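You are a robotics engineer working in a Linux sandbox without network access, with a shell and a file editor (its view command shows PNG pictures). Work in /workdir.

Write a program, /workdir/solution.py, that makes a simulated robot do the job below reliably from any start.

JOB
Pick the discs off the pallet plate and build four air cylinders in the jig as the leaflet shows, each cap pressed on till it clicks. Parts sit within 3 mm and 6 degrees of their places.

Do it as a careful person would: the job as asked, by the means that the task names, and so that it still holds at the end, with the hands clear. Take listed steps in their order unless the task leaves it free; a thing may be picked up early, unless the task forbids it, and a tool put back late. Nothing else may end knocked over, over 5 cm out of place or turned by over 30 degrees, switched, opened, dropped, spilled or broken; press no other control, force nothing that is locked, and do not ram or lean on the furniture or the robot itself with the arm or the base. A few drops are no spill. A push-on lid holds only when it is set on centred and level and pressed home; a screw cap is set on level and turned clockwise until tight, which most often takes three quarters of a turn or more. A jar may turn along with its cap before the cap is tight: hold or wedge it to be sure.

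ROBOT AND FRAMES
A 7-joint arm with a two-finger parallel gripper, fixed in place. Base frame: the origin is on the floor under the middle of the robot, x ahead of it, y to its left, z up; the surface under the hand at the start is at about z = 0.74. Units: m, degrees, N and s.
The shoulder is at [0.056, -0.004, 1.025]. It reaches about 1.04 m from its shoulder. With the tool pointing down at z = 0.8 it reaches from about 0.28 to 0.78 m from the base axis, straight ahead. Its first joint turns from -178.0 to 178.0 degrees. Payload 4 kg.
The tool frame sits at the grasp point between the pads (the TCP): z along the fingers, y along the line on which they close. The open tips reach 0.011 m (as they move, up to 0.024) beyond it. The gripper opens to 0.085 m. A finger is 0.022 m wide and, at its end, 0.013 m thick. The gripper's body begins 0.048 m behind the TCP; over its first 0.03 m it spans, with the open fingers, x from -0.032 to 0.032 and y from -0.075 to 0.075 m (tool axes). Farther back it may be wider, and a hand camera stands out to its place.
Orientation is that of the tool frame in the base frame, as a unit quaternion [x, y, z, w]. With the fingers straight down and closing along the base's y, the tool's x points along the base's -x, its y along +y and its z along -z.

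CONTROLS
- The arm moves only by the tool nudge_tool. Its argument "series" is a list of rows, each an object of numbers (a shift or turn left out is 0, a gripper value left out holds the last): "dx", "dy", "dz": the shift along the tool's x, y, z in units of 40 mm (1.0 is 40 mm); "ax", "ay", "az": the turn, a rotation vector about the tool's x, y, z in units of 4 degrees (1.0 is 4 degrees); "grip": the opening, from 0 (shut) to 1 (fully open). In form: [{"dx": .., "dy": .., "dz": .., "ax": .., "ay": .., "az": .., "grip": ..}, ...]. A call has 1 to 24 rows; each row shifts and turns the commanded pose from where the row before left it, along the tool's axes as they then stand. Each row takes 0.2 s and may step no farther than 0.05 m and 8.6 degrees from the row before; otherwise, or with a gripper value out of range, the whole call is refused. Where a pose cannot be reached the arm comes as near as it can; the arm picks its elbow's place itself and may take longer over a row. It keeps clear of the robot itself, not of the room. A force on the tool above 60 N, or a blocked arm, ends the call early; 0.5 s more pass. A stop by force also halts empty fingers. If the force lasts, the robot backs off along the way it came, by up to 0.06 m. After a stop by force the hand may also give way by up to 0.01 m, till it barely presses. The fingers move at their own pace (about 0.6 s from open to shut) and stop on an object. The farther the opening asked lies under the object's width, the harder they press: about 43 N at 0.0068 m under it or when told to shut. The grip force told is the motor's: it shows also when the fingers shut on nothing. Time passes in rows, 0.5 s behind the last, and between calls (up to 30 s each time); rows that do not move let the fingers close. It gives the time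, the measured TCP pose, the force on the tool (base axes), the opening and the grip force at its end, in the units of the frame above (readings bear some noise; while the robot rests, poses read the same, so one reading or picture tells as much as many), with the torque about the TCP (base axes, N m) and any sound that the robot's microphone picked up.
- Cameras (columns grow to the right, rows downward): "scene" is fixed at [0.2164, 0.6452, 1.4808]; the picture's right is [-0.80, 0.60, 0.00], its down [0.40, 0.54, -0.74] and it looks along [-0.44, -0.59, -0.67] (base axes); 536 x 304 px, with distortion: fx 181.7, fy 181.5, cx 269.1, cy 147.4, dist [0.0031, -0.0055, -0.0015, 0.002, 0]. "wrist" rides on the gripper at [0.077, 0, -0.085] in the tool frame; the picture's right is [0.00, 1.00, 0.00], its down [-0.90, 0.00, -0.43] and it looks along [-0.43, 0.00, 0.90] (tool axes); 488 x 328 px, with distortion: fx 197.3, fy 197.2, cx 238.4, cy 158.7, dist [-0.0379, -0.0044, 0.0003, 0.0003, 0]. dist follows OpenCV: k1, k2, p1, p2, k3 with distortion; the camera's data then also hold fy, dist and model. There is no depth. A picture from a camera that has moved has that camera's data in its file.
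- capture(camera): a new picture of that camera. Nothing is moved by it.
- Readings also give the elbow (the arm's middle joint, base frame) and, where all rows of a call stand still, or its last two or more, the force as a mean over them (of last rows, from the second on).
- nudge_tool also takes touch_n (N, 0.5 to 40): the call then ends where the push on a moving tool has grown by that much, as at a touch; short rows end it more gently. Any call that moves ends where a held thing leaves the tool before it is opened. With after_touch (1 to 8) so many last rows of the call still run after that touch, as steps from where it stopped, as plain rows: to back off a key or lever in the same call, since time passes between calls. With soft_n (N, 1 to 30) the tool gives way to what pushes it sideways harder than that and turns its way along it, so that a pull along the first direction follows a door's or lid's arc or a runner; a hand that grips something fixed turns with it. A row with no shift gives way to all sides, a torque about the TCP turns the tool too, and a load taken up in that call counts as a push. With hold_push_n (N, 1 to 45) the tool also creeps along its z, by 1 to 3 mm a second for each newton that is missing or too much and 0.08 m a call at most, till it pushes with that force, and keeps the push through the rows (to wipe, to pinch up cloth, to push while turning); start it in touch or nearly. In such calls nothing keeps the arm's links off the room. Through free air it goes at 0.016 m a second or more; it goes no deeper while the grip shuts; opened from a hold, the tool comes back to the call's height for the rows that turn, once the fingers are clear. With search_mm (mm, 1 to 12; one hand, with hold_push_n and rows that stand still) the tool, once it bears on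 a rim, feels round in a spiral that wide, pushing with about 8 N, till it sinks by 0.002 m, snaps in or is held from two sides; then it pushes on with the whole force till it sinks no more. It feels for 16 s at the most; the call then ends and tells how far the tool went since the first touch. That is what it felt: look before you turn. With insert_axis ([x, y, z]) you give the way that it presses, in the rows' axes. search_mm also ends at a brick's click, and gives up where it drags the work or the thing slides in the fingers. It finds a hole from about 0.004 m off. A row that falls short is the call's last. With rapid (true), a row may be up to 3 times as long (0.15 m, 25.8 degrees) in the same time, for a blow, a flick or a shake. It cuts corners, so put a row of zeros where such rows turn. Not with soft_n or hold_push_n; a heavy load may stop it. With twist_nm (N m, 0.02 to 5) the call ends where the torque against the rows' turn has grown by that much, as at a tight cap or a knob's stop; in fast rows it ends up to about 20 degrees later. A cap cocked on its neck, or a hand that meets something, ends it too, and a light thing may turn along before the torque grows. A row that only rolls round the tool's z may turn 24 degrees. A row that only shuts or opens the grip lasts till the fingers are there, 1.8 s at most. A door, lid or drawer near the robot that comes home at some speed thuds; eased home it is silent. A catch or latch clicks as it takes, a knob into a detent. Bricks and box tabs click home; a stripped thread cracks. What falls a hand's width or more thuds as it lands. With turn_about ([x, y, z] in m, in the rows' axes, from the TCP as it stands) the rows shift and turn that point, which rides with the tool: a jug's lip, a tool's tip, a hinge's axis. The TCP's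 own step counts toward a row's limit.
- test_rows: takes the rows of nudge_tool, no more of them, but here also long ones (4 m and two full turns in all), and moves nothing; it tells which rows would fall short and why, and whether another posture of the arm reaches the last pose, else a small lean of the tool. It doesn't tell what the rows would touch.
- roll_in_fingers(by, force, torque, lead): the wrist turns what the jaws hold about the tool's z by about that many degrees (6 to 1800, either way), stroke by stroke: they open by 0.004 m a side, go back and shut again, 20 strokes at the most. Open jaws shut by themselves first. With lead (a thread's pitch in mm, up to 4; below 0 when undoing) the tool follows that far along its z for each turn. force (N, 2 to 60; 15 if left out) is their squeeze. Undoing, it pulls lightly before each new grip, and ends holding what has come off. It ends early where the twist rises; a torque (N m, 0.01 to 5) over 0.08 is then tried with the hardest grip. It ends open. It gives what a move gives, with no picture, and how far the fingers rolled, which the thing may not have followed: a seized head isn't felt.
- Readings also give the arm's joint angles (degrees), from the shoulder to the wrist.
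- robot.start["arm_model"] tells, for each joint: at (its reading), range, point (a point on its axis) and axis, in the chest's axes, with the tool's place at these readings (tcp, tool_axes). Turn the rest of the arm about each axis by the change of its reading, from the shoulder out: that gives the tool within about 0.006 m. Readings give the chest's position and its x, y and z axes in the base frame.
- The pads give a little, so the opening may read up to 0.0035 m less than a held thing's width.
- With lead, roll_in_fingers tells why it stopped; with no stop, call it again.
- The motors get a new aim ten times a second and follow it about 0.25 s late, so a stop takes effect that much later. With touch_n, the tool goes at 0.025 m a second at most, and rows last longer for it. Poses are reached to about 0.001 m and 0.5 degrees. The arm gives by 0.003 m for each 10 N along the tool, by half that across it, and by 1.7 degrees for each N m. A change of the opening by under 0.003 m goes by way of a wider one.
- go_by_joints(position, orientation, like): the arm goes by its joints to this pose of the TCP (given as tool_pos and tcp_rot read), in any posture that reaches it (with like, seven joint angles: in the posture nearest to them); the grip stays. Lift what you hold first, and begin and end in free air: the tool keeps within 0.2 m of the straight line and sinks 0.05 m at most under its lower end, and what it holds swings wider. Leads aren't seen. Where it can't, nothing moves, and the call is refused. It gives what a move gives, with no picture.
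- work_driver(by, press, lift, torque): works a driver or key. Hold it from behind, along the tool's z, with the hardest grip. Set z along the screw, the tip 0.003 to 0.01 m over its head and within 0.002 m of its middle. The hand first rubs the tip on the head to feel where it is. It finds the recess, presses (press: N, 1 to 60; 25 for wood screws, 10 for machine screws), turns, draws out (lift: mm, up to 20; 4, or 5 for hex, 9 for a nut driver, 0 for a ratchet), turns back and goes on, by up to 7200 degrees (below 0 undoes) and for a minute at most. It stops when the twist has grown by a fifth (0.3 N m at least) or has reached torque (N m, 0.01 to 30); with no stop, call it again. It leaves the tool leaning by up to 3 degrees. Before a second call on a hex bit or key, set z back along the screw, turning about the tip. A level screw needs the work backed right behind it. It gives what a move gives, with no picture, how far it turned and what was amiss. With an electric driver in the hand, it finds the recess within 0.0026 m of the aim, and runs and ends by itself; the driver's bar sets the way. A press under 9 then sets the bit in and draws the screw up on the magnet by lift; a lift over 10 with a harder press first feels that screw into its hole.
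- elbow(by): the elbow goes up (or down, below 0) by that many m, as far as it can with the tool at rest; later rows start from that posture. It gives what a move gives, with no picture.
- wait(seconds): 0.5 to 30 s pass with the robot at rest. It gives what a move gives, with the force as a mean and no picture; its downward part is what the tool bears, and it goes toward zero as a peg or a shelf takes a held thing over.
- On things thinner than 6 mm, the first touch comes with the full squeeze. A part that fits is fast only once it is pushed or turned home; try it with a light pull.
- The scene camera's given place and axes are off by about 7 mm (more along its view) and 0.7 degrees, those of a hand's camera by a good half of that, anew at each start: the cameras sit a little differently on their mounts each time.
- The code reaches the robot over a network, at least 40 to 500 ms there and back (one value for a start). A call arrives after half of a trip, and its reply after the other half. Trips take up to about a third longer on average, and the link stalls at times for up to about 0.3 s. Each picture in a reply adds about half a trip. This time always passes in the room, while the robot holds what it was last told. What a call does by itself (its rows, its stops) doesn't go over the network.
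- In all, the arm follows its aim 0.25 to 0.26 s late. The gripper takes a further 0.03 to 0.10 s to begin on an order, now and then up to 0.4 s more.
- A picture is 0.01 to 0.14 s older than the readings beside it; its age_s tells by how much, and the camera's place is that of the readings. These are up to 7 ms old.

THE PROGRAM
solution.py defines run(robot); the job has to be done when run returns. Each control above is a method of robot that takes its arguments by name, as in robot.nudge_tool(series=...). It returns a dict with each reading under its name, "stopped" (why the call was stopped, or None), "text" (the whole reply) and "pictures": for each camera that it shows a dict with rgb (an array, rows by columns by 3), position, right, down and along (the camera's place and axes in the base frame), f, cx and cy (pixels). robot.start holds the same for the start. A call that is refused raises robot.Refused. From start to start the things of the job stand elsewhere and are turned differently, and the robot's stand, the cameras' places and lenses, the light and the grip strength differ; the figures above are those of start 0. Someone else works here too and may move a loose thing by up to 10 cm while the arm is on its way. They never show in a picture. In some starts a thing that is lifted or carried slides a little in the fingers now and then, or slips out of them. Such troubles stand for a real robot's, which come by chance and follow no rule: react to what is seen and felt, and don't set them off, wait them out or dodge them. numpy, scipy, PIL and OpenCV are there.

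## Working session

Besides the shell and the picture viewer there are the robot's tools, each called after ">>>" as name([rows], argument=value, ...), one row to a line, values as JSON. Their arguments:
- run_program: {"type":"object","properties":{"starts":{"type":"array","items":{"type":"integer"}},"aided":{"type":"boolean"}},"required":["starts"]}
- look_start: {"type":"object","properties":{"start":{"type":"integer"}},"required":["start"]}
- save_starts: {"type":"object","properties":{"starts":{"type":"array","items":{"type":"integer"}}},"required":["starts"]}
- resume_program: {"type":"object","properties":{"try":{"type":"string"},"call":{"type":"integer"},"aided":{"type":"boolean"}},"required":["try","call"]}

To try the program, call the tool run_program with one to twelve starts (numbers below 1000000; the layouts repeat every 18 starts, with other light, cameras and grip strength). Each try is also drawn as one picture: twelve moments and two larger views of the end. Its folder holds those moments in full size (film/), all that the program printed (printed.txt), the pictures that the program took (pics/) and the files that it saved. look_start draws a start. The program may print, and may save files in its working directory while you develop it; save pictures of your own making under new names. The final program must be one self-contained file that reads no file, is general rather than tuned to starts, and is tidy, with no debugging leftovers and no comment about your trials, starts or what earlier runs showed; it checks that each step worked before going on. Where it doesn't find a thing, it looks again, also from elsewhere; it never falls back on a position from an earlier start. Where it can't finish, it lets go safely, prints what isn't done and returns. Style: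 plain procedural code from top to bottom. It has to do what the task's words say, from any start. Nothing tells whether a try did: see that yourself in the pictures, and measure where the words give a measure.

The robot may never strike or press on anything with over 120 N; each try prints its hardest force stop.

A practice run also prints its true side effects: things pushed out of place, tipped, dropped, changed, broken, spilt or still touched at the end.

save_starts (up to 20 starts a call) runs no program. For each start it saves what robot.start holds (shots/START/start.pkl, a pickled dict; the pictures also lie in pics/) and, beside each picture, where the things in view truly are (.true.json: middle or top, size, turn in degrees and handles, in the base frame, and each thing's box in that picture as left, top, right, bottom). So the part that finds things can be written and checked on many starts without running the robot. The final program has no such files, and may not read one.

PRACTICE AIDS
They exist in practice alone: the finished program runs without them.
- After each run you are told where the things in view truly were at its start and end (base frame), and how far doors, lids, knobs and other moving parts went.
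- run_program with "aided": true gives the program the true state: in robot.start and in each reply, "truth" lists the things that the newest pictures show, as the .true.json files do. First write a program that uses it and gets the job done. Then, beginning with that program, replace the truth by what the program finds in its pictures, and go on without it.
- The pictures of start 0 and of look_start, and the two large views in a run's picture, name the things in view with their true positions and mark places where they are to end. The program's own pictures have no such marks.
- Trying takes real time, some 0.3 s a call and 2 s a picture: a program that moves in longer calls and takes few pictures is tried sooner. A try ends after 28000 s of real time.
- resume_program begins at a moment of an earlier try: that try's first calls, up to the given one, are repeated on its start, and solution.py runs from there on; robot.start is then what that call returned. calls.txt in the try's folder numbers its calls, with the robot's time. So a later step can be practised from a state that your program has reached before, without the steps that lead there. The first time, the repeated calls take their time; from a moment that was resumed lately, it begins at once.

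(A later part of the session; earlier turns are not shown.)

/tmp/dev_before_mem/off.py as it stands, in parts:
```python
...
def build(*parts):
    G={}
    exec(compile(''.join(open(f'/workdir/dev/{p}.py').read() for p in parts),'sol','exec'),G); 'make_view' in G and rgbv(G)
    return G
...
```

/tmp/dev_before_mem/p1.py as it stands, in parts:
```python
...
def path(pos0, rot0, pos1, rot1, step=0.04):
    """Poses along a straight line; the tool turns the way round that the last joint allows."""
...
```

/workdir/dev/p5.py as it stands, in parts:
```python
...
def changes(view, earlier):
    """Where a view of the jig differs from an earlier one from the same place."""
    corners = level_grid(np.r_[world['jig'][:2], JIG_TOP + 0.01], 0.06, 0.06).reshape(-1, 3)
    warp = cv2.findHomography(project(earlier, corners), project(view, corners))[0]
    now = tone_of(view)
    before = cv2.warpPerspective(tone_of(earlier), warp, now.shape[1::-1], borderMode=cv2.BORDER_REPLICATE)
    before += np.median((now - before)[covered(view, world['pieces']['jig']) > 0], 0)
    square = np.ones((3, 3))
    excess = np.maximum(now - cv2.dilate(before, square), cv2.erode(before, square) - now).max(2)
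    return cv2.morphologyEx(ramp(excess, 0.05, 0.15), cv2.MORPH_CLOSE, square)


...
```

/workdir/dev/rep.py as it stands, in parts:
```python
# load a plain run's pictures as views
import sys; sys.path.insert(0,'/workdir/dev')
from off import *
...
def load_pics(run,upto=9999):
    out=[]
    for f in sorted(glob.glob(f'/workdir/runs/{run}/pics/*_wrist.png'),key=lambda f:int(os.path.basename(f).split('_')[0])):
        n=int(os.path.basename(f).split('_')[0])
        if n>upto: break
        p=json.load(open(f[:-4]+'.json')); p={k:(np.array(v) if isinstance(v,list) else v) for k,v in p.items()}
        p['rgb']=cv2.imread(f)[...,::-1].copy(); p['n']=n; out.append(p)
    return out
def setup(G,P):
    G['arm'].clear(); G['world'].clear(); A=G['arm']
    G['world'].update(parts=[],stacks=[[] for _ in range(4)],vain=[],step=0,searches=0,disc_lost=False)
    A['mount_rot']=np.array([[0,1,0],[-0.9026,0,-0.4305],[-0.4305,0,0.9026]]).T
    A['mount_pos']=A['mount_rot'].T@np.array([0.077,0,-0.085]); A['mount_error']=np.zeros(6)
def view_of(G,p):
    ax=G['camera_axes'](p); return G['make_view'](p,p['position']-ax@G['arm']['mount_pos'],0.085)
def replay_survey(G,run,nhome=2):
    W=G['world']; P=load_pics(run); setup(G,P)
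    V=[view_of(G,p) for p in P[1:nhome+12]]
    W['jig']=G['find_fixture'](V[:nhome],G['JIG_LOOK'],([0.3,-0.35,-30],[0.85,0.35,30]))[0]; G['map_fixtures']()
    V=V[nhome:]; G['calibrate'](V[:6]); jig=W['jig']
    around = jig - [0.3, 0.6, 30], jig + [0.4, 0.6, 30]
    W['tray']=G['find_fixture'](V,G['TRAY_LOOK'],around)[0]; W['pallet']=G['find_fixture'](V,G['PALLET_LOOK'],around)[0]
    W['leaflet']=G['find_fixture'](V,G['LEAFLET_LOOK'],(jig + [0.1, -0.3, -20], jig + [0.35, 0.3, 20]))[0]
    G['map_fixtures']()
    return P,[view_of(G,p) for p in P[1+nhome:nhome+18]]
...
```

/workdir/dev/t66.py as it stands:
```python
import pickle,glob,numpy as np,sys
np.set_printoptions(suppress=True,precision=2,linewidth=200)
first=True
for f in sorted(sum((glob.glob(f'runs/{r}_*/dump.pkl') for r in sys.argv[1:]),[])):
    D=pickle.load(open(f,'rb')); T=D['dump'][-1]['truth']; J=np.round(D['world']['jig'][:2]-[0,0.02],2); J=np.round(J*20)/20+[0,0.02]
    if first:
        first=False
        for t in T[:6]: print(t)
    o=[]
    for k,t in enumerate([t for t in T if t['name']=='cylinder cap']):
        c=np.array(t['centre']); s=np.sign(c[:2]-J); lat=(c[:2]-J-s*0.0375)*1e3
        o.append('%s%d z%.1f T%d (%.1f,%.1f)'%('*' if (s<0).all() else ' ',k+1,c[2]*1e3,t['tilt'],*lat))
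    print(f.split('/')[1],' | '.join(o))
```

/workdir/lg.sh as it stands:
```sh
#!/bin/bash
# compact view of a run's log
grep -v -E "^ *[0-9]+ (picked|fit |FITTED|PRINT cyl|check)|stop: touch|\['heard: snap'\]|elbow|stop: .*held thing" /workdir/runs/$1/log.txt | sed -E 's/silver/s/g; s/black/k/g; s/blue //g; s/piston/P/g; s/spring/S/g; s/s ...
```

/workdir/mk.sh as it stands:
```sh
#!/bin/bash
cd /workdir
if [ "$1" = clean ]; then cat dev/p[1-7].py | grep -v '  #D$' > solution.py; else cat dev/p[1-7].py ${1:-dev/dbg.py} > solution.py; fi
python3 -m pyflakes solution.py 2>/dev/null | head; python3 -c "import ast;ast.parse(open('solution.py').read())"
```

```bash
cd /workdir && sed -i "s/D=pickle.load(open(f,'rb')); T=/D=pickle.load(open(f,'rb'))\n    if not D['dump']: continue\n    T=/; s/^first=True/first=False/" dev/t66.py && python dev/t66.py 02[5-9] 03[0-5] | cut -c1-150
```

```text
028_start63  1 z781.0 T0 (-0.5,-0.5) | *2 z779.0 T0 (0.5,0.5) |  3 z781.0 T0 (0.5,-0.5) |  4 z781.0 T0 (-0.5,0.5)
028_start73  1 z781.0 T0 (0.5,-0.5) |  2 z781.0 T0 (1.5,-0.5) |  3 z781.0 T0 (-0.5,0.5) | *4 z781.0 T0 (-1.5,0.5)
031_start100  1 z781.0 T0 (0.5,0.5) |  2 z781.0 T0 (0.5,0.5) |  3 z781.0 T0 (-0.5,-0.5) | *4 z781.0 T0 (-0.5,-0.5)
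031_start101 *1 z781.0 T0 (-1.5,-1.5) |  2 z781.0 T0 (0.5,-0.5) |  3 z766.0 T0 (-51.5,132.5) |  4 z781.0 T0 (0.5,-1.5)
031_start105 *1 z781.0 T0 (0.5,-0.5) |  2 z781.0 T0 (1.5,0.5) |  3 z781.0 T0 (0.5,-0.5) |  4 z781.0 T0 (0.5,-0.5)
031_start90  1 z781.0 T0 (-0.5,1.5) | *2 z779.0 T0 (0.5,-0.5) |  3 z781.0 T0 (0.5,-0.5) |  4 z781.0 T0 (1.5,-1.5)
031_start95  1 z781.0 T0 (0.5,-0.5) | *2 z779.0 T0 (0.5,-1.5) |  3 z781.0 T0 (-0.5,0.5) |  4 z781.0 T0 (0.5,0.5)
031_start96  1 z781.0 T0 (-0.5,-0.5) |  2 z760.0 T90 (-52.5,120.5) |  3 z765.0 T0 (-49.5,196.5) | *4 z781.0 T0 (-0.5,-1.5)
031_start97 *1 z781.0 T0 (0.5,-1.5) |  2 z781.0 T0 (0.5,-0.5) |  3 z781.0 T0 (1.5,-0.5) |  4 z781.0 T0 (-0.5,0.5)
034_start101  1 z781.0 T0 (0.5,-0.5) |  2 z781.0 T0 (0.5,-1.5) |  3 z781.0 T0 (-0.5,1.5) | *4 z781.0 T0 (0.5,0.5)
034_start106 *1 z781.0 T0 (-1.5,-1.5) |  2 z781.0 T0 (0.5,0.5) |  3 z781.0 T0 (0.5,-0.5) |  4 z781.0 T0 (-0.5,-0.5)
034_start108 *1 z781.0 T0 (-0.5,-1.5) |  2 z781.0 T0 (0.5,-0.5) |  3 z781.0 T0 (0.5,0.5) |  4 z781.0 T0 (0.5,-0.5)
034_start96  1 z749.0 T24 (57.5,1.5) |  2 z754.0 T46 (22.5,58.5) | *3 z744.0 T0 (-57.5,-190.5) |  4 z744.0 T0 (83.5,-366.5)
035_start110 *1 z781.0 T0 (-0.5,0.5) |  2 z781.0 T0 (-1.5,-0.5) |  3 z781.0 T0 (0.5,0.5) |  4 z781.0 T0 (1.5,-0.5)
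035_start112  1 z781.0 T0 (-0.5,-0.5) |  2 z781.0 T0 (1.5,-0.5) | *3 z781.0 T0 (0.5,-0.5) |  4 z781.0 T0 (-1.5,1.5)
035_start116  1 z781.0 T0 (0.5,0.5) |  2 z781.0 T0 (-1.5,0.5) |  3 z781.0 T0 (1.5,-1.5) | *4 z781.0 T0 (-1.5,-0.5)
035_start120  1 z781.0 T0 (-1.5,1.5) | *2 z779.0 T0 (0.5,-0.5) |  3 z781.0 T0 (1.5,-0.5) |  4 z781.0 T0 (0.5,-0.5)
035_start121  1 z781.0 T0 (-0.5,0.5) |  2 z781.0 T0 (0.5,-0.5) | *3 z781.0 T0 (-0.5,0.5) |  4 z781.0 T0 (-1.5,0.5)
035_start122 *1 z781.0 T0 (-0.5,-0.5) |  2 z781.0 T0 (1.5,0.5) |  3 z781.0 T0 (0.5,-0.5) |  4 z781.0 T0 (-0.5,-0.5)
035_start125  1 z781.0 T0 (0.5,0.5) |  2 z781.0 T0 (1.5,-0.5) | *3 z781.0 T0 (-1.5,-1.5) |  4 z781.0 T0 (0.5,0.5)
035_start96 *1 z781.0 T0 (-1.5,-0.5) |  2 z781.0 T0 (0.5,0.5) |  3 z781.0 T0 (-0.5,-0.5) |  4 z781.0 T0 (-0.5,1.5)
```

```bash
cd /workdir && for r in 031_start100 031_start105 031_start90 031_start95 034_start108; do echo == $r; ./lg.sh $r 150 | grep -E "PRESSED|PULL"; done; grep -l PULL runs/*/log.txt | head; grep -h PULL runs/*/log.txt | head -12 | cut -c1-200; grep -n "hold_push_n" runs/*/solution.py | grep -v search_mm | head -5 | cut -c1-200
```

```text
== 031_start100
 424 PRESSED True 1 [(776.8,12.3),(776.9,11.4)]
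 459 PRESSED True 2 [(775.2,15.9),(776.8,16.9)]
 493 PRESSED True 3 [(776.7,11.3),(776.7,10.3)]
 526 PRESSED True 4 [(777.1,11.5),(776.9,11.7)]
== 031_start105
 479 PRESSED True 1 [(777,9.9),(776.9,11.3)]
 512 PRESSED True 2 [(775.7,13.0),(777,12.5)]
 555 PRESSED True 3 [(777,8.2),(777,8.1)]
 588 PRESSED True 4 [(776.8,8.6),(776.6,9.3)]
== 031_start90
 471 PRESSED True 1 [(777,9.9),(777,10.0)]
 505 PRESSED True 2 [(774.5,11.0),(774.4,8.3)]
 582 PRESSED True 3 [(777.1,8.0),(777,10.3)]
 611 PRESSED True 4 [(777.1,9.2)]
== 031_start95
 422 PRESSED True 1 [(776.8,8.9),(777,7.5)]
 456 PRESSED True 2 [(774.2,13.3),(774.3,13.5)]
 492 PRESSED True 3 [(777.1,9.3),(777.2,9.9)]
 523 PRESSED True 4 [(776.8,9.7),(776.7,9.5)]
== 034_start108
 518 PRESSED True 1 [(776.5,10.8),(776.7,10.9)]
 552 PRESSED True 2 [(775.6,12.1),(777,15.6)]
 629 PRESSED True 3 [(777.1,9.6),(777.1,11.4)]
 661 PRESSED True 4 [(777.2,9.8),(777,11.9)]
```

```bash
cd /workdir && ./mk.sh clean && awk 'length>120' solution.py | wc -l && cp solution.py /tmp/solution_v3.py && cp -r dev /tmp/dev_bak6
```

```text
0
```

>>> run_program(starts=[224,225,226,227,228,229,230,231,232,233,234,235], aided=false)

```text
start 224: the program ran to its end; ended at 1216 s after 689 calls; force stops 0; side effects: none; picture: runs/038_start224/film.png
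truly, at the start (base frame, m): cylinder disc middle [0.659, 0.283, 0.798], turned -90.0 degrees; rod piston middle [0.927, -0.375, 0.755], turned -129.0 degrees; return spring middle [0.765, 0.038, 0.745], turned 154.0 degrees; cylinder disc middle [0.721, 0.157, 0.797], turned -90.0 degrees; rod piston middle [0.629, -0.154, 0.755], turned 92.0 degrees; cylinder disc middle [0.721, 0.283, 0.798], turned -90.0 degrees; rod piston middle [0.734, -0.143, 0.755], turned 7.0 degrees; return spring middle [0.569, -0.192, 0.745], turned -74.0 degrees; cylinder disc middle [0.659, 0.157, 0.798], turned -90.0 degrees; rod piston middle [0.494, -0.039, 0.755], turned -152.0 degrees; return spring middle [0.865, -0.255, 0.745], turned 137.0 degrees; cylinder cap middle [0.772, -0.035, 0.744], turned 84.0 degrees; cylinder cap middle [0.729, -0.22, 0.752], turned 172.0 degrees; cylinder cap middle [0.787, 0.032, 0.747], turned 69.0 degrees; cylinder cap middle [0.612, -0.314, 0.752], turned 166.0 degrees; pallet plate middle [0.69, 0.22, 0.767], turned 0.0 degrees
truly, at the end (base frame, m): cylinder disc middle [0.612, 0.008, 0.768], turned -133.0 degrees; rod piston middle [0.689, -0.069, 0.776], turned -47.0 degrees; cylinder disc middle [0.611, -0.069, 0.767], turned -83.0 degrees; rod piston middle [0.689, 0.008, 0.776], turned 115.0 degrees; cylinder disc middle [0.689, 0.008, 0.768], turned -97.0 degrees; rod piston middle [0.611, -0.069, 0.776], turned -7.0 degrees; cylinder disc middle [0.688, -0.068, 0.768], turned -90.0 degrees; rod piston middle [0.612, 0.008, 0.776], turned -151.0 degrees; cylinder cap middle [0.689, 0.008, 0.781], turned 55.0 degrees; cylinder cap middle [0.612, 0.008, 0.781], turned 170.0 degrees; cylinder cap middle [0.688, -0.068, 0.781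], turned 64.0 degrees; cylinder cap middle [0.611, -0.069, 0.781], turned 157.0 degrees; pallet plate middle [0.69, 0.22, 0.767], turned 0.0 degrees; leaflet middle [0.948, 0.053, 0.873], turned -90.0 degrees
All four cylinders are built.

start 225: the program ran to its end; ended at 1176 s after 559 calls; force stops 0; side effects: none; picture: runs/038_start225/film.png
truly, at the start (base frame, m): cylinder disc middle [0.459, 0.383, 0.798], turned -90.0 degrees; rod piston middle [0.541, -0.157, 0.763], turned -51.0 degrees; return spring middle [0.377, 0.19, 0.745], turned 74.0 degrees; cylinder disc middle [0.521, 0.257, 0.797], turned -90.0 degrees; rod piston middle [0.315, -0.052, 0.755], turned -55.0 degrees; return spring middle [0.692, -0.174, 0.745], turned 108.0 degrees; cylinder disc middle [0.521, 0.383, 0.798], turned -90.0 degrees; rod piston middle [0.464, -0.174, 0.763], turned -37.0 degrees; return spring middle [0.504, -0.344, 0.745], turned -47.0 degrees; cylinder disc middle [0.459, 0.257, 0.798], turned -90.0 degrees; rod piston middle [0.627, -0.1, 0.755], turned -158.0 degrees; return spring middle [0.481, -0.221, 0.753], turned 45.0 degrees; cylinder cap middle [0.45, -0.365, 0.744], turned 133.0 degrees; cylinder cap middle [0.625, -0.277, 0.744], turned 83.0 degrees; cylinder cap middle [0.363, -0.313, 0.744], turned -56.0 degrees; cylinder cap middle [0.349, -0.138, 0.744], turned 121.0 degrees
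truly, at the end (base frame, m): cylinder disc middle [0.488, 0.031, 0.768], turned -92.0 degrees; rod piston middle [0.412, 0.107, 0.776], turned -51.0 degrees; cylinder disc middle [0.413, 0.032, 0.767], turned -93.0 degrees; rod piston middle [0.412, 0.032, 0.776], turned -26.0 degrees; cylinder disc middle [0.488, 0.107, 0.768], turned -103.0 degrees; rod piston middle [0.488, 0.106, 0.776], turned -35.0 degrees; cylinder disc middle [0.412, 0.107, 0.768], turned -90.0 degrees; rod piston middle [0.487, 0.031, 0.776], turned -159.0 degrees; cylinder cap middle [0.488, 0.031, 0.781], turned 124.0 degrees; cylinder cap middle [0.488, 0.107, 0.781], turned 88.0 degrees; cylinder cap middle [0.413, 0.032, 0.781], turned -11.0 degrees; cylinder cap middle [0.412, 0.107, 0.781], turned 122.0 degrees; pallet plate middle [0.49, 0.32, 0.767], turned 0.0 degrees; leaflet middle [0.764, 0.07, 0.873], turned -90.0 degrees
All four cylinders are built.

start 226: the program ran to its end; ended at 951 s after 529 calls; force stops 0; side effects: none; picture: runs/038_start226/film.png
truly, at the start (base frame, m): cylinder disc middle [0.459, 0.333, 0.798], turned -90.0 degrees; rod piston middle [0.303, -0.287, 0.755], turned -12.0 degrees; return spring middle [0.336, -0.107, 0.745], turned -134.0 degrees; cylinder disc middle [0.521, 0.207, 0.797], turned -90.0 degrees; rod piston middle [0.711, -0.22, 0.755], turned 6.0 degrees; return spring middle [0.603, -0.139, 0.753], turned -81.0 degrees; cylinder disc middle [0.521, 0.333, 0.798], turned -90.0 degrees; rod piston middle [0.586, -0.066, 0.755], turned 175.0 degrees; return spring middle [0.287, -0.093, 0.745], turned 97.0 degrees; cylinder disc middle [0.459, 0.207, 0.798], turned -90.0 degrees; rod piston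 middle [0.571, 0.06, 0.755], turned 169.0 degrees; return spring middle [0.368, -0.348, 0.745], turned 31.0 degrees; cylinder cap middle [0.542, -0.3, 0.752], turned -141.0 degrees; cylinder cap middle [0.524, -0.218, 0.753], turned 171.0 degrees; cylinder cap middle [0.539, -0.367, 0.746], turned -164.0 degrees; cylinder cap middle [0.39, -0.173, 0.746], turned -81.0 degrees
truly, at the end (base frame, m): cylinder disc middle [0.489, -0.019, 0.768], turned -90.0 degrees; rod piston middle [0.413, 0.057, 0.776], turned -12.0 degrees; cylinder disc middle [0.412, -0.018, 0.767], turned -90.0 degrees; rod piston middle [0.487, 0.057, 0.776], turned 7.0 degrees; cylinder disc middle [0.487, 0.057, 0.768], turned -96.0 degrees; rod piston middle [0.412, -0.018, 0.776], turned 176.0 degrees; cylinder disc middle [0.413, 0.057, 0.768], turned -103.0 degrees; rod piston middle [0.489, -0.019, 0.776], turned 169.0 degrees; cylinder cap middle [0.412, -0.018, 0.781], turned -141.0 degrees; cylinder cap middle [0.487, 0.057, 0.781], turned 172.0 degrees; cylinder cap middle [0.489, -0.019, 0.781], turned -160.0 degrees; cylinder cap middle [0.413, 0.057, 0.781], turned -81.0 degrees; pallet plate middle [0.49, 0.27, 0.767], turned 0.0 degrees; leaflet middle [0.733, 0.122, 0.873], turned -90.0 degrees
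All four cylinders are built.

start 227: the program ran to its end; ended at 1012 s after 545 calls; force stops 0; side effects: none; picture: runs/038_start227/film.png
truly, at the start (base frame, m): cylinder disc middle [0.559, 0.383, 0.798], turned -90.0 degrees; rod piston middle [0.406, -0.036, 0.755], turned 90.0 degrees; return spring middle [0.408, 0.07, 0.745], turned -43.0 degrees; cylinder disc middle [0.621, 0.257, 0.797], turned -90.0 degrees; rod piston middle [0.579, -0.233, 0.763], turned -123.0 degrees; return spring middle [0.547, -0.144, 0.753], turned 103.0 degrees; cylinder disc middle [0.621, 0.383, 0.798], turned -90.0 degrees; rod piston middle [0.706, 0.014, 0.755], turned 141.0 degrees; return spring middle [0.389, -0.131, 0.745], turned 90.0 degrees; cylinder disc middle [0.559, 0.257, 0.798], turned -90.0 degrees; rod piston middle [0.619, -0.138, 0.763], turned 149.0 degrees; return spring middle [0.708, -0.056, 0.745], turned 31.0 degrees; cylinder cap middle [0.751, -0.189, 0.744], turned 100.0 degrees; cylinder cap middle [0.524, -0.028, 0.753], turned 132.0 degrees; cylinder cap middle [0.695, 0.117, 0.744], turned -113.0 degrees; cylinder cap middle [0.597, -0.35, 0.744], turned 102.0 degrees
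truly, at the end (base frame, m): cylinder disc middle [0.588, 0.032, 0.768], turned -120.0 degrees; rod piston middle [0.512, 0.106, 0.776], turned 90.0 degrees; cylinder disc middle [0.511, 0.031, 0.767], turned -90.0 degrees; rod piston middle [0.588, 0.108, 0.776], turned -78.0 degrees; cylinder disc middle [0.588, 0.108, 0.768], turned -97.0 degrees; rod piston middle [0.511, 0.031, 0.776], turned 140.0 degrees; cylinder disc middle [0.511, 0.107, 0.768], turned -101.0 degrees; rod piston middle [0.588, 0.031, 0.776], turned 156.0 degrees; cylinder cap middle [0.588, 0.108, 0.781], turned 161.0 degrees; cylinder cap middle [0.588, 0.032, 0.781], turned 125.0 degrees; cylinder cap middle [0.511, 0.107, 0.781], turned -115.0 degrees; cylinder cap middle [0.511, 0.031, 0.781], turned 94.0 degrees; pallet plate middle [0.59, 0.32, 0.767], turned 0.0 degrees; leaflet middle [0.855, 0.08, 0.873], turned -90.0 degrees
All four cylinders are built.

start 228: the program ran to its end; ended at 1040 s after 585 calls; force stops 0; side effects: none; picture: runs/038_start228/film.png
truly, at the start (base frame, m): cylinder disc middle [0.609, 0.333, 0.798], turned -90.0 degrees; rod piston middle [0.898, -0.261, 0.755], turned 93.0 degrees; cylinder disc middle [0.671, 0.207, 0.797], turned -90.0 degrees; rod piston middle [0.545, -0.323, 0.76], turned -17.0 degrees; return spring middle [0.71, -0.038, 0.745], turned -1.0 degrees; cylinder disc middle [0.671, 0.333, 0.798], turned -90.0 degrees; rod piston middle [0.613, -0.225, 0.763], turned 145.0 degrees; return spring middle [0.67, -0.166, 0.753], turned -14.0 degrees; cylinder disc middle [0.609, 0.207, 0.798], turned -90.0 degrees; rod piston middle [0.594, -0.111, 0.755], turned -142.0 degrees; return spring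 middle [0.728, -0.12, 0.747], turned 179.0 degrees; cylinder cap middle [0.766, -0.058, 0.744], turned -117.0 degrees; cylinder cap middle [0.54, -0.173, 0.746], turned -56.0 degrees; cylinder cap middle [0.784, -0.376, 0.744], turned -146.0 degrees; cylinder cap middle [0.52, -0.251, 0.744], turned -131.0 degrees; pallet plate middle [0.64, 0.27, 0.767], turned 0.0 degrees
truly, at the end (base frame, m): cylinder disc middle [0.638, -0.018, 0.768], turned -83.0 degrees; rod piston middle [0.561, 0.057, 0.776], turned 160.0 degrees; cylinder disc middle [0.562, -0.019, 0.767], turned -90.0 degrees; rod piston middle [0.64, 0.057, 0.776], turned -76.0 degrees; cylinder disc middle [0.639, 0.057, 0.768], turned -98.0 degrees; rod piston middle [0.561, -0.019, 0.776], turned 145.0 degrees; cylinder disc middle [0.561, 0.058, 0.768], turned -105.0 degrees; rod piston middle [0.637, -0.018, 0.776], turned -127.0 degrees; cylinder cap middle [0.639, 0.057, 0.781], turned -133.0 degrees; cylinder cap middle [0.561, 0.058, 0.781], turned -55.0 degrees; cylinder cap middle [0.638, -0.018, 0.781], turned -56.0 degrees; cylinder cap middle [0.562, -0.019, 0.781], turned -136.0 degrees; pallet plate middle [0.64, 0.27, 0.767], turned 0.0 degrees; leaflet middle [0.911, 0.022, 0.873], turned -90.0 degrees
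All four cylinders are built.

start 229: the program ran to its end; ended at 1358 s after 704 calls; force stops 0; side effects: none; picture: runs/038_start229/film.png
truly, at the start (base frame, m): cylinder disc middle [0.609, 0.383, 0.798], turned -90.0 degrees; rod piston middle [0.733, 0.058, 0.755], turned -91.0 degrees; cylinder disc middle [0.671, 0.257, 0.797], turned -90.0 degrees; rod piston middle [0.46, -0.264, 0.755], turned 39.0 degrees; cylinder disc middle [0.671, 0.383, 0.798], turned -90.0 degrees; rod piston middle [0.641, -0.14, 0.763], turned 180.0 degrees; cylinder disc middle [0.609, 0.257, 0.798], turned -90.0 degrees; rod piston middle [0.701, -0.053, 0.755], turned 147.0 degrees; cylinder cap middle [0.764, 0.159, 0.744], turned -129.0 degrees; cylinder cap middle [0.512, -0.021, 0.754], turned 147.0 degrees; cylinder cap middle [0.8, -0.257, 0.744], turned 95.0 degrees; cylinder cap middle [0.636, -0.221, 0.753], turned -64.0 degrees
truly, at the end (base frame, m): cylinder disc middle [0.563, 0.107, 0.768], turned -89.0 degrees; rod piston middle [0.637, 0.032, 0.776], turned -106.0 degrees; cylinder disc middle [0.561, 0.032, 0.767], turned -120.0 degrees; rod piston middle [0.561, 0.032, 0.776], turned 41.0 degrees; cylinder disc middle [0.638, 0.108, 0.768], turned -75.0 degrees; rod piston middle [0.638, 0.109, 0.776], turned 180.0 degrees; cylinder disc middle [0.637, 0.031, 0.768], turned -90.0 degrees; rod piston middle [0.563, 0.107, 0.776], turned 178.0 degrees; cylinder cap middle [0.638, 0.108, 0.781], turned -137.0 degrees; cylinder cap middle [0.637, 0.031, 0.781], turned -161.0 degrees; cylinder cap middle [0.561, 0.032, 0.781], turned 116.0 degrees; cylinder cap middle [0.563, 0.107, 0.781], turned -70.0 degrees;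 pallet plate middle [0.64, 0.32, 0.767], turned 0.0 degrees; leaflet middle [0.914, 0.07, 0.873], turned -90.0 degrees
All four cylinders are built.

start 230: the program ran to its end; ended at 1259 s after 631 calls; force stops 0; side effects: none; picture: runs/038_start230/film.png
truly, at the start (base frame, m): cylinder disc middle [0.609, 0.333, 0.798], turned -90.0 degrees; rod piston middle [0.8, -0.177, 0.755], turned 92.0 degrees; cylinder disc middle [0.671, 0.207, 0.797], turned -90.0 degrees; rod piston middle [0.747, -0.081, 0.755], turned -47.0 degrees; return spring middle [0.71, 0.057, 0.745], turned 160.0 degrees; cylinder disc middle [0.671, 0.333, 0.798], turned -90.0 degrees; rod piston middle [0.649, -0.388, 0.755], turned -162.0 degrees; return spring middle [0.636, -0.183, 0.753], turned -127.0 degrees; cylinder disc middle [0.609, 0.207, 0.798], turned -90.0 degrees; rod piston middle [0.864, -0.199, 0.755], turned 107.0 degrees; return spring middle [0.67, -0.084, 0.745], turned 25.0 degrees; cylinder cap middle [0.575, -0.102, 0.744], turned 36.0 degrees; cylinder cap middle [0.75, -0.363, 0.748], turned -80.0 degrees; cylinder cap middle [0.658, -0.24, 0.752], turned 90.0 degrees; cylinder cap middle [0.64, -0.016, 0.761], turned -122.0 degrees; pallet plate middle [0.64, 0.27, 0.767], turned 0.0 degrees
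truly, at the end (base frame, m): cylinder disc middle [0.562, 0.058, 0.768], turned -80.0 degrees; rod piston middle [0.562, 0.057, 0.776], turned 101.0 degrees; cylinder disc middle [0.562, -0.018, 0.767], turned -111.0 degrees; rod piston middle [0.64, 0.057, 0.776], turned -47.0 degrees; cylinder disc middle [0.639, 0.058, 0.768], turned -138.0 degrees; rod piston middle [0.562, -0.018, 0.776], turned -170.0 degrees; cylinder disc middle [0.638, -0.019, 0.768], turned -89.0 degrees; rod piston middle [0.639, -0.02, 0.776], turned -171.0 degrees; cylinder cap middle [0.562, -0.018, 0.781], turned 35.0 degrees; cylinder cap middle [0.639, 0.058, 0.781], turned -73.0 degrees; cylinder cap middle [0.562, 0.058, 0.781], turned 97.0 degrees; cylinder cap middle [0.638, -0.019, 0.781], turned -135.0 degrees; pallet plate middle [0.64, 0.27, 0.767], turned 0.0 degrees; leaflet middle [0.899, 0.094, 0.873], turned -92.0 degrees
All four cylinders are built.

start 231: the program ran to its end; ended at 1233 s after 616 calls; force stops 0; side effects: none; picture: runs/038_start231/film.png
truly, at the start (base frame, m): cylinder disc middle [0.559, 0.433, 0.798], turned -90.0 degrees; rod piston middle [0.535, -0.244, 0.763], turned 175.0 degrees; cylinder disc middle [0.621, 0.307, 0.797], turned -90.0 degrees; rod piston middle [0.51, -0.123, 0.763], turned -86.0 degrees; cylinder disc middle [0.621, 0.433, 0.798], turned -90.0 degrees; rod piston middle [0.459, -0.159, 0.755], turned -85.0 degrees; cylinder disc middle [0.559, 0.307, 0.798], turned -90.0 degrees; rod piston middle [0.425, -0.24, 0.755], turned 70.0 degrees; cylinder cap middle [0.702, -0.279, 0.744], turned 77.0 degrees; cylinder cap middle [0.603, -0.244, 0.752], turned -135.0 degrees; cylinder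 cap middle [0.655, 0.007, 0.744], turned 65.0 degrees; cylinder cap middle [0.666, 0.127, 0.744], turned 93.0 degrees
truly, at the end (base frame, m): cylinder disc middle [0.588, 0.082, 0.768], turned -89.0 degrees; rod piston middle [0.588, 0.083, 0.776], turned -178.0 degrees; cylinder disc middle [0.513, 0.082, 0.767], turned -91.0 degrees; rod piston middle [0.589, 0.157, 0.776], turned -45.0 degrees; cylinder disc middle [0.589, 0.157, 0.768], turned -82.0 degrees; rod piston middle [0.513, 0.082, 0.776], turned -84.0 degrees; cylinder disc middle [0.512, 0.157, 0.768], turned -85.0 degrees; rod piston middle [0.513, 0.157, 0.776], turned 69.0 degrees; cylinder cap middle [0.589, 0.157, 0.781], turned 67.0 degrees; cylinder cap middle [0.588, 0.083, 0.781], turned -119.0 degrees; cylinder cap middle [0.512, 0.157, 0.781], turned 56.0 degrees; cylinder cap middle [0.513, 0.082, 0.781], turned 56.0 degrees; leaflet middle [0.82, 0.125, 0.873], turned -91.0 degrees; pallet plate middle [0.59, 0.37, 0.767], turned 0.0 degrees
All four cylinders are built.

start 232: the program ran to its end; ended at 953 s after 535 calls; force stops 0; side effects: none; picture: runs/038_start232/film.png
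truly, at the start (base frame, m): cylinder disc middle [0.509, 0.383, 0.798], turned -90.0 degrees; rod piston middle [0.59, -0.149, 0.763], turned 71.0 degrees; return spring middle [0.718, -0.271, 0.745], turned 120.0 degrees; cylinder disc middle [0.571, 0.257, 0.797], turned -90.0 degrees; rod piston middle [0.613, -0.089, 0.763], turned 6.0 degrees; return spring middle [0.381, -0.008, 0.745], turned -19.0 degrees; cylinder disc middle [0.571, 0.383, 0.798], turned -90.0 degrees; rod piston middle [0.675, -0.18, 0.755], turned -159.0 degrees; return spring middle [0.486, -0.28, 0.753], turned 121.0 degrees; cylinder disc middle [0.509, 0.257, 0.798], turned -90.0 degrees; rod piston middle [0.347, 0.115, 0.755], turned -67.0 degrees; return spring middle [0.483, -0.05, 0.745], turned 135.0 degrees; cylinder cap middle [0.583, -0.315, 0.746], turned -144.0 degrees; cylinder cap middle [0.629, -0.009, 0.744], turned -58.0 degrees; cylinder cap middle [0.519, -0.219, 0.752], turned 103.0 degrees; cylinder cap middle [0.47, -0.133, 0.752], turned -22.0 degrees
truly, at the end (base frame, m): cylinder disc middle [0.538, 0.032, 0.768], turned -88.0 degrees; rod piston middle [0.538, 0.032, 0.776], turned 92.0 degrees; cylinder disc middle [0.462, 0.031, 0.767], turned -89.0 degrees; rod piston middle [0.538, 0.107, 0.776], turned 6.0 degrees; cylinder disc middle [0.538, 0.107, 0.768], turned -97.0 degrees; rod piston middle [0.463, 0.03, 0.776], turned -133.0 degrees; cylinder disc middle [0.461, 0.107, 0.768], turned -101.0 degrees; rod piston middle [0.461, 0.107, 0.776], turned -67.0 degrees; cylinder cap middle [0.538, 0.032, 0.781], turned -136.0 degrees; cylinder cap middle [0.461, 0.107, 0.781], turned -58.0 degrees; cylinder cap middle [0.462, 0.031, 0.781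], turned 135.0 degrees; cylinder cap middle [0.538, 0.107, 0.781], turned -23.0 degrees; pallet plate middle [0.54, 0.32, 0.767], turned 0.0 degrees; leaflet middle [0.791, 0.082, 0.873], turned -93.0 degrees
All four cylinders are built.

start 233: the program ran to its end; ended at 1068 s after 591 calls; force stops 0; side effects: none; picture: runs/038_start233/film.png
truly, at the start (base frame, m): cylinder disc middle [0.609, 0.233, 0.798], turned -90.0 degrees; rod piston middle [0.462, -0.293, 0.755], turned 92.0 degrees; return spring middle [0.662, -0.272, 0.753], turned -139.0 degrees; cylinder disc middle [0.671, 0.107, 0.797], turned -90.0 degrees; rod piston middle [0.63, -0.465, 0.755], turned 15.0 degrees; return spring middle [0.548, -0.472, 0.745], turned -107.0 degrees; cylinder disc middle [0.671, 0.233, 0.798], turned -90.0 degrees; rod piston middle [0.467, -0.143, 0.755], turned -76.0 degrees; cylinder disc middle [0.609, 0.107, 0.798], turned -90.0 degrees; rod piston middle [0.709, -0.216, 0.755], turned 128.0 degrees; return spring middle [0.769, -0.43, 0.747], turned 83.0 degrees; cylinder cap middle [0.54, -0.414, 0.746], turned -48.0 degrees; cylinder cap middle [0.748, 0.002, 0.744], turned 37.0 degrees; cylinder cap middle [0.63, -0.351, 0.752], turned -37.0 degrees; cylinder cap middle [0.604, -0.277, 0.752], turned 82.0 degrees; pallet plate middle [0.64, 0.17, 0.767], turned 0.0 degrees
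truly, at the end (base frame, m): cylinder disc middle [0.637, -0.119, 0.768], turned -90.0 degrees; rod piston middle [0.563, -0.042, 0.776], turned 92.0 degrees; cylinder disc middle [0.562, -0.118, 0.767], turned -86.0 degrees; rod piston middle [0.639, -0.044, 0.776], turned -23.0 degrees; cylinder disc middle [0.639, -0.043, 0.768], turned -120.0 degrees; rod piston middle [0.562, -0.118, 0.776], turned -70.0 degrees; cylinder disc middle [0.563, -0.042, 0.768], turned -111.0 degrees; rod piston middle [0.637, -0.119, 0.776], turned 142.0 degrees; cylinder cap middle [0.562, -0.118, 0.781], turned -47.0 degrees; cylinder cap middle [0.638, -0.119, 0.781], turned -13.0 degrees; cylinder cap middle [0.563, -0.042, 0.781], turned -36.0 degrees; cylinder cap middle [0.639, -0.043, 0.781], turned 75.0 degrees; pallet plate middle [0.64, 0.17, 0.767], turned 0.0 degrees; leaflet middle [0.903, -0.055, 0.873], turned -87.0 degrees
All four cylinders are built.

start 234: the program ran to its end; ended at 1174 s after 607 calls; force stops 0; side effects: none; picture: runs/038_start234/film.png
truly, at the start (base frame, m): cylinder disc middle [0.509, 0.283, 0.798], turned -90.0 degrees; rod piston middle [0.38, -0.377, 0.755], turned -113.0 degrees; return spring middle [0.76, -0.244, 0.745], turned -114.0 degrees; cylinder disc middle [0.571, 0.157, 0.797], turned -90.0 degrees; rod piston middle [0.509, -0.367, 0.763], turned -151.0 degrees; return spring middle [0.692, -0.348, 0.745], turned 98.0 degrees; cylinder disc middle [0.571, 0.283, 0.798], turned -90.0 degrees; rod piston middle [0.527, -0.302, 0.763], turned -59.0 degrees; return spring middle [0.603, -0.15, 0.745], turned 177.0 degrees; cylinder disc middle [0.509, 0.157, 0.798], turned -90.0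 degrees; rod piston middle [0.465, -0.28, 0.763], turned 112.0 degrees; cylinder cap middle [0.583, -0.305, 0.752], turned -87.0 degrees; cylinder cap middle [0.404, -0.23, 0.744], turned 95.0 degrees; cylinder cap middle [0.651, -0.447, 0.744], turned 175.0 degrees; cylinder cap middle [0.661, -0.215, 0.75], turned -103.0 degrees; pallet plate middle [0.54, 0.22, 0.767], turned 0.0 degrees
truly, at the end (base frame, m): cylinder disc middle [0.537, -0.069, 0.768], turned -90.0 degrees; rod piston middle [0.462, 0.007, 0.776], turned -112.0 degrees; cylinder disc middle [0.463, -0.068, 0.767], turned -90.0 degrees; rod piston middle [0.463, -0.069, 0.776], turned -151.0 degrees; cylinder disc middle [0.538, 0.008, 0.768], turned -113.0 degrees; rod piston middle [0.538, 0.007, 0.776], turned -23.0 degrees; cylinder disc middle [0.462, 0.007, 0.768], turned -112.0 degrees; rod piston middle [0.537, -0.07, 0.776], turned 113.0 degrees; cylinder cap middle [0.462, 0.007, 0.781], turned -88.0 degrees; cylinder cap middle [0.463, -0.068, 0.779], turned 95.0 degrees; cylinder cap middle [0.538, 0.008, 0.781], turned 120.0 degrees; cylinder cap middle [0.537, -0.069, 0.781], turned -72.0 degrees; pallet plate middle [0.54, 0.22, 0.767], turned 0.0 degrees; leaflet middle [0.751, 0.109, 0.873], turned -93.0 degrees
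All four cylinders are built.

start 235: the program ran to its end; ended at 1095 s after 580 calls; force stops 0; side effects: none; picture: runs/038_start235/film.png
truly, at the start (base frame, m): cylinder disc middle [0.609, 0.333, 0.798], turned -90.0 degrees; rod piston middle [0.497, -0.211, 0.755], turned 3.0 degrees; cylinder disc middle [0.671, 0.207, 0.797], turned -90.0 degrees; rod piston middle [0.611, -0.32, 0.763], turned -141.0 degrees; return spring middle [0.58, -0.219, 0.753], turned -148.0 degrees; cylinder disc middle [0.671, 0.333, 0.798], turned -90.0 degrees; rod piston middle [0.641, -0.199, 0.763], turned 173.0 degrees; return spring middle [0.453, -0.021, 0.745], turned 167.0 degrees; cylinder disc middle [0.609, 0.207, 0.798], turned -90.0 degrees; rod piston middle [0.468, -0.076, 0.755], turned 91.0 degrees; return spring middle [0.679, -0.095, 0.745], turned 98.0 degrees; cylinder cap middle [0.773, -0.041, 0.744], turned -32.0 degrees; cylinder cap middle [0.519, -0.33, 0.744], turned -168.0 degrees; cylinder cap middle [0.688, -0.137, 0.752], turned 114.0 degrees; pallet plate middle [0.64, 0.27, 0.767], turned 0.0 degrees
truly, at the end (base frame, m): cylinder disc middle [0.638, -0.017, 0.768], turned -88.0 degrees; rod piston middle [0.638, -0.017, 0.776], turned 35.0 degrees; cylinder disc middle [0.562, -0.019, 0.767], turned -91.0 degrees; rod piston middle [0.562, -0.019, 0.776], turned -103.0 degrees; cylinder disc middle [0.638, 0.057, 0.768], turned -98.0 degrees; rod piston middle [0.638, 0.057, 0.776], turned 172.0 degrees; cylinder disc middle [0.562, 0.057, 0.768], turned -105.0 degrees; rod piston middle [0.562, 0.057, 0.776], turned 84.0 degrees; cylinder cap middle [0.638, -0.017, 0.781], turned -108.0 degrees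; cylinder cap middle [0.638, 0.057, 0.781], turned 41.0 degrees; cylinder cap middle [0.562, 0.057, 0.781], turned -168.0 degrees; cylinder cap middle [0.562, -0.019, 0.781], turned 121.0 degrees; pallet plate middle [0.64, 0.27, 0.767], turned 0.0 degrees; leaflet middle [0.914, 0.02, 0.873], turned -90.0 degrees
All four cylinders are built.
```

```bash
cd /workdir && cat > dev/t67.py <<'E'
# jig before the caps and at the end, for each run
import sys; sys.path.insert(0,'/workdir/dev')
from rep import *
G=build('p1','p2','p3','p4','p5','p6','p7'); tiles=[]
for run in sys.argv[1:]:
    P=load_pics(run); setup(G,P); nh=sum(p['position'][2]>1.12 for p in P[1:10])
    ref=P[nh+4]; C=[p for p in P if np.linalg.norm(p['position']-ref['position'])<0.004 and p['along']@ref['along']>0.999]
    V=[view_of(G,p) for p in C]
    J=G['find_fixture']([view_of(G,P[nh+1]),V[0]],G['JIG_LOOK'],([0.3,-0.35,-30],[0.85,0.35,30]))[0]
    grid=G['level_grid'](np.r_[J[:2],0.778],0.068,0.00055)[::-1,::-1]
    ims=[cv2.remap(v['rgb'],G['project'](v,grid).astype(np.float32),None,cv2.INTER_CUBIC) for v in V]
    pk=G['placed'](G['POCKETS'],J)+[0,0,0.022]
    blue=[max(G['sample'](v['blue'],G['project'](v,(c+0.012*G['RING'])[None])).mean() for c in pk) for v in V]
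    k=max(i for i in range(len(V)) if blue[i]<0.5)
    t=np.hstack([ims[k],ims[-1]])[...,::-1].copy(); cv2.putText(t,run[-3:],(225,130),0,0.7,(255,0,255),2); tiles.append(t)
while len(tiles)%3: tiles.append(0*tiles[0])
cv2.imwrite('v/a.png',np.vstack([np.hstack(tiles[i:i+3]) for i in range(0,len(tiles),3)]))
E
python dev/t67.py $(ls runs | grep ^038_)
```

```text
(no output)
```

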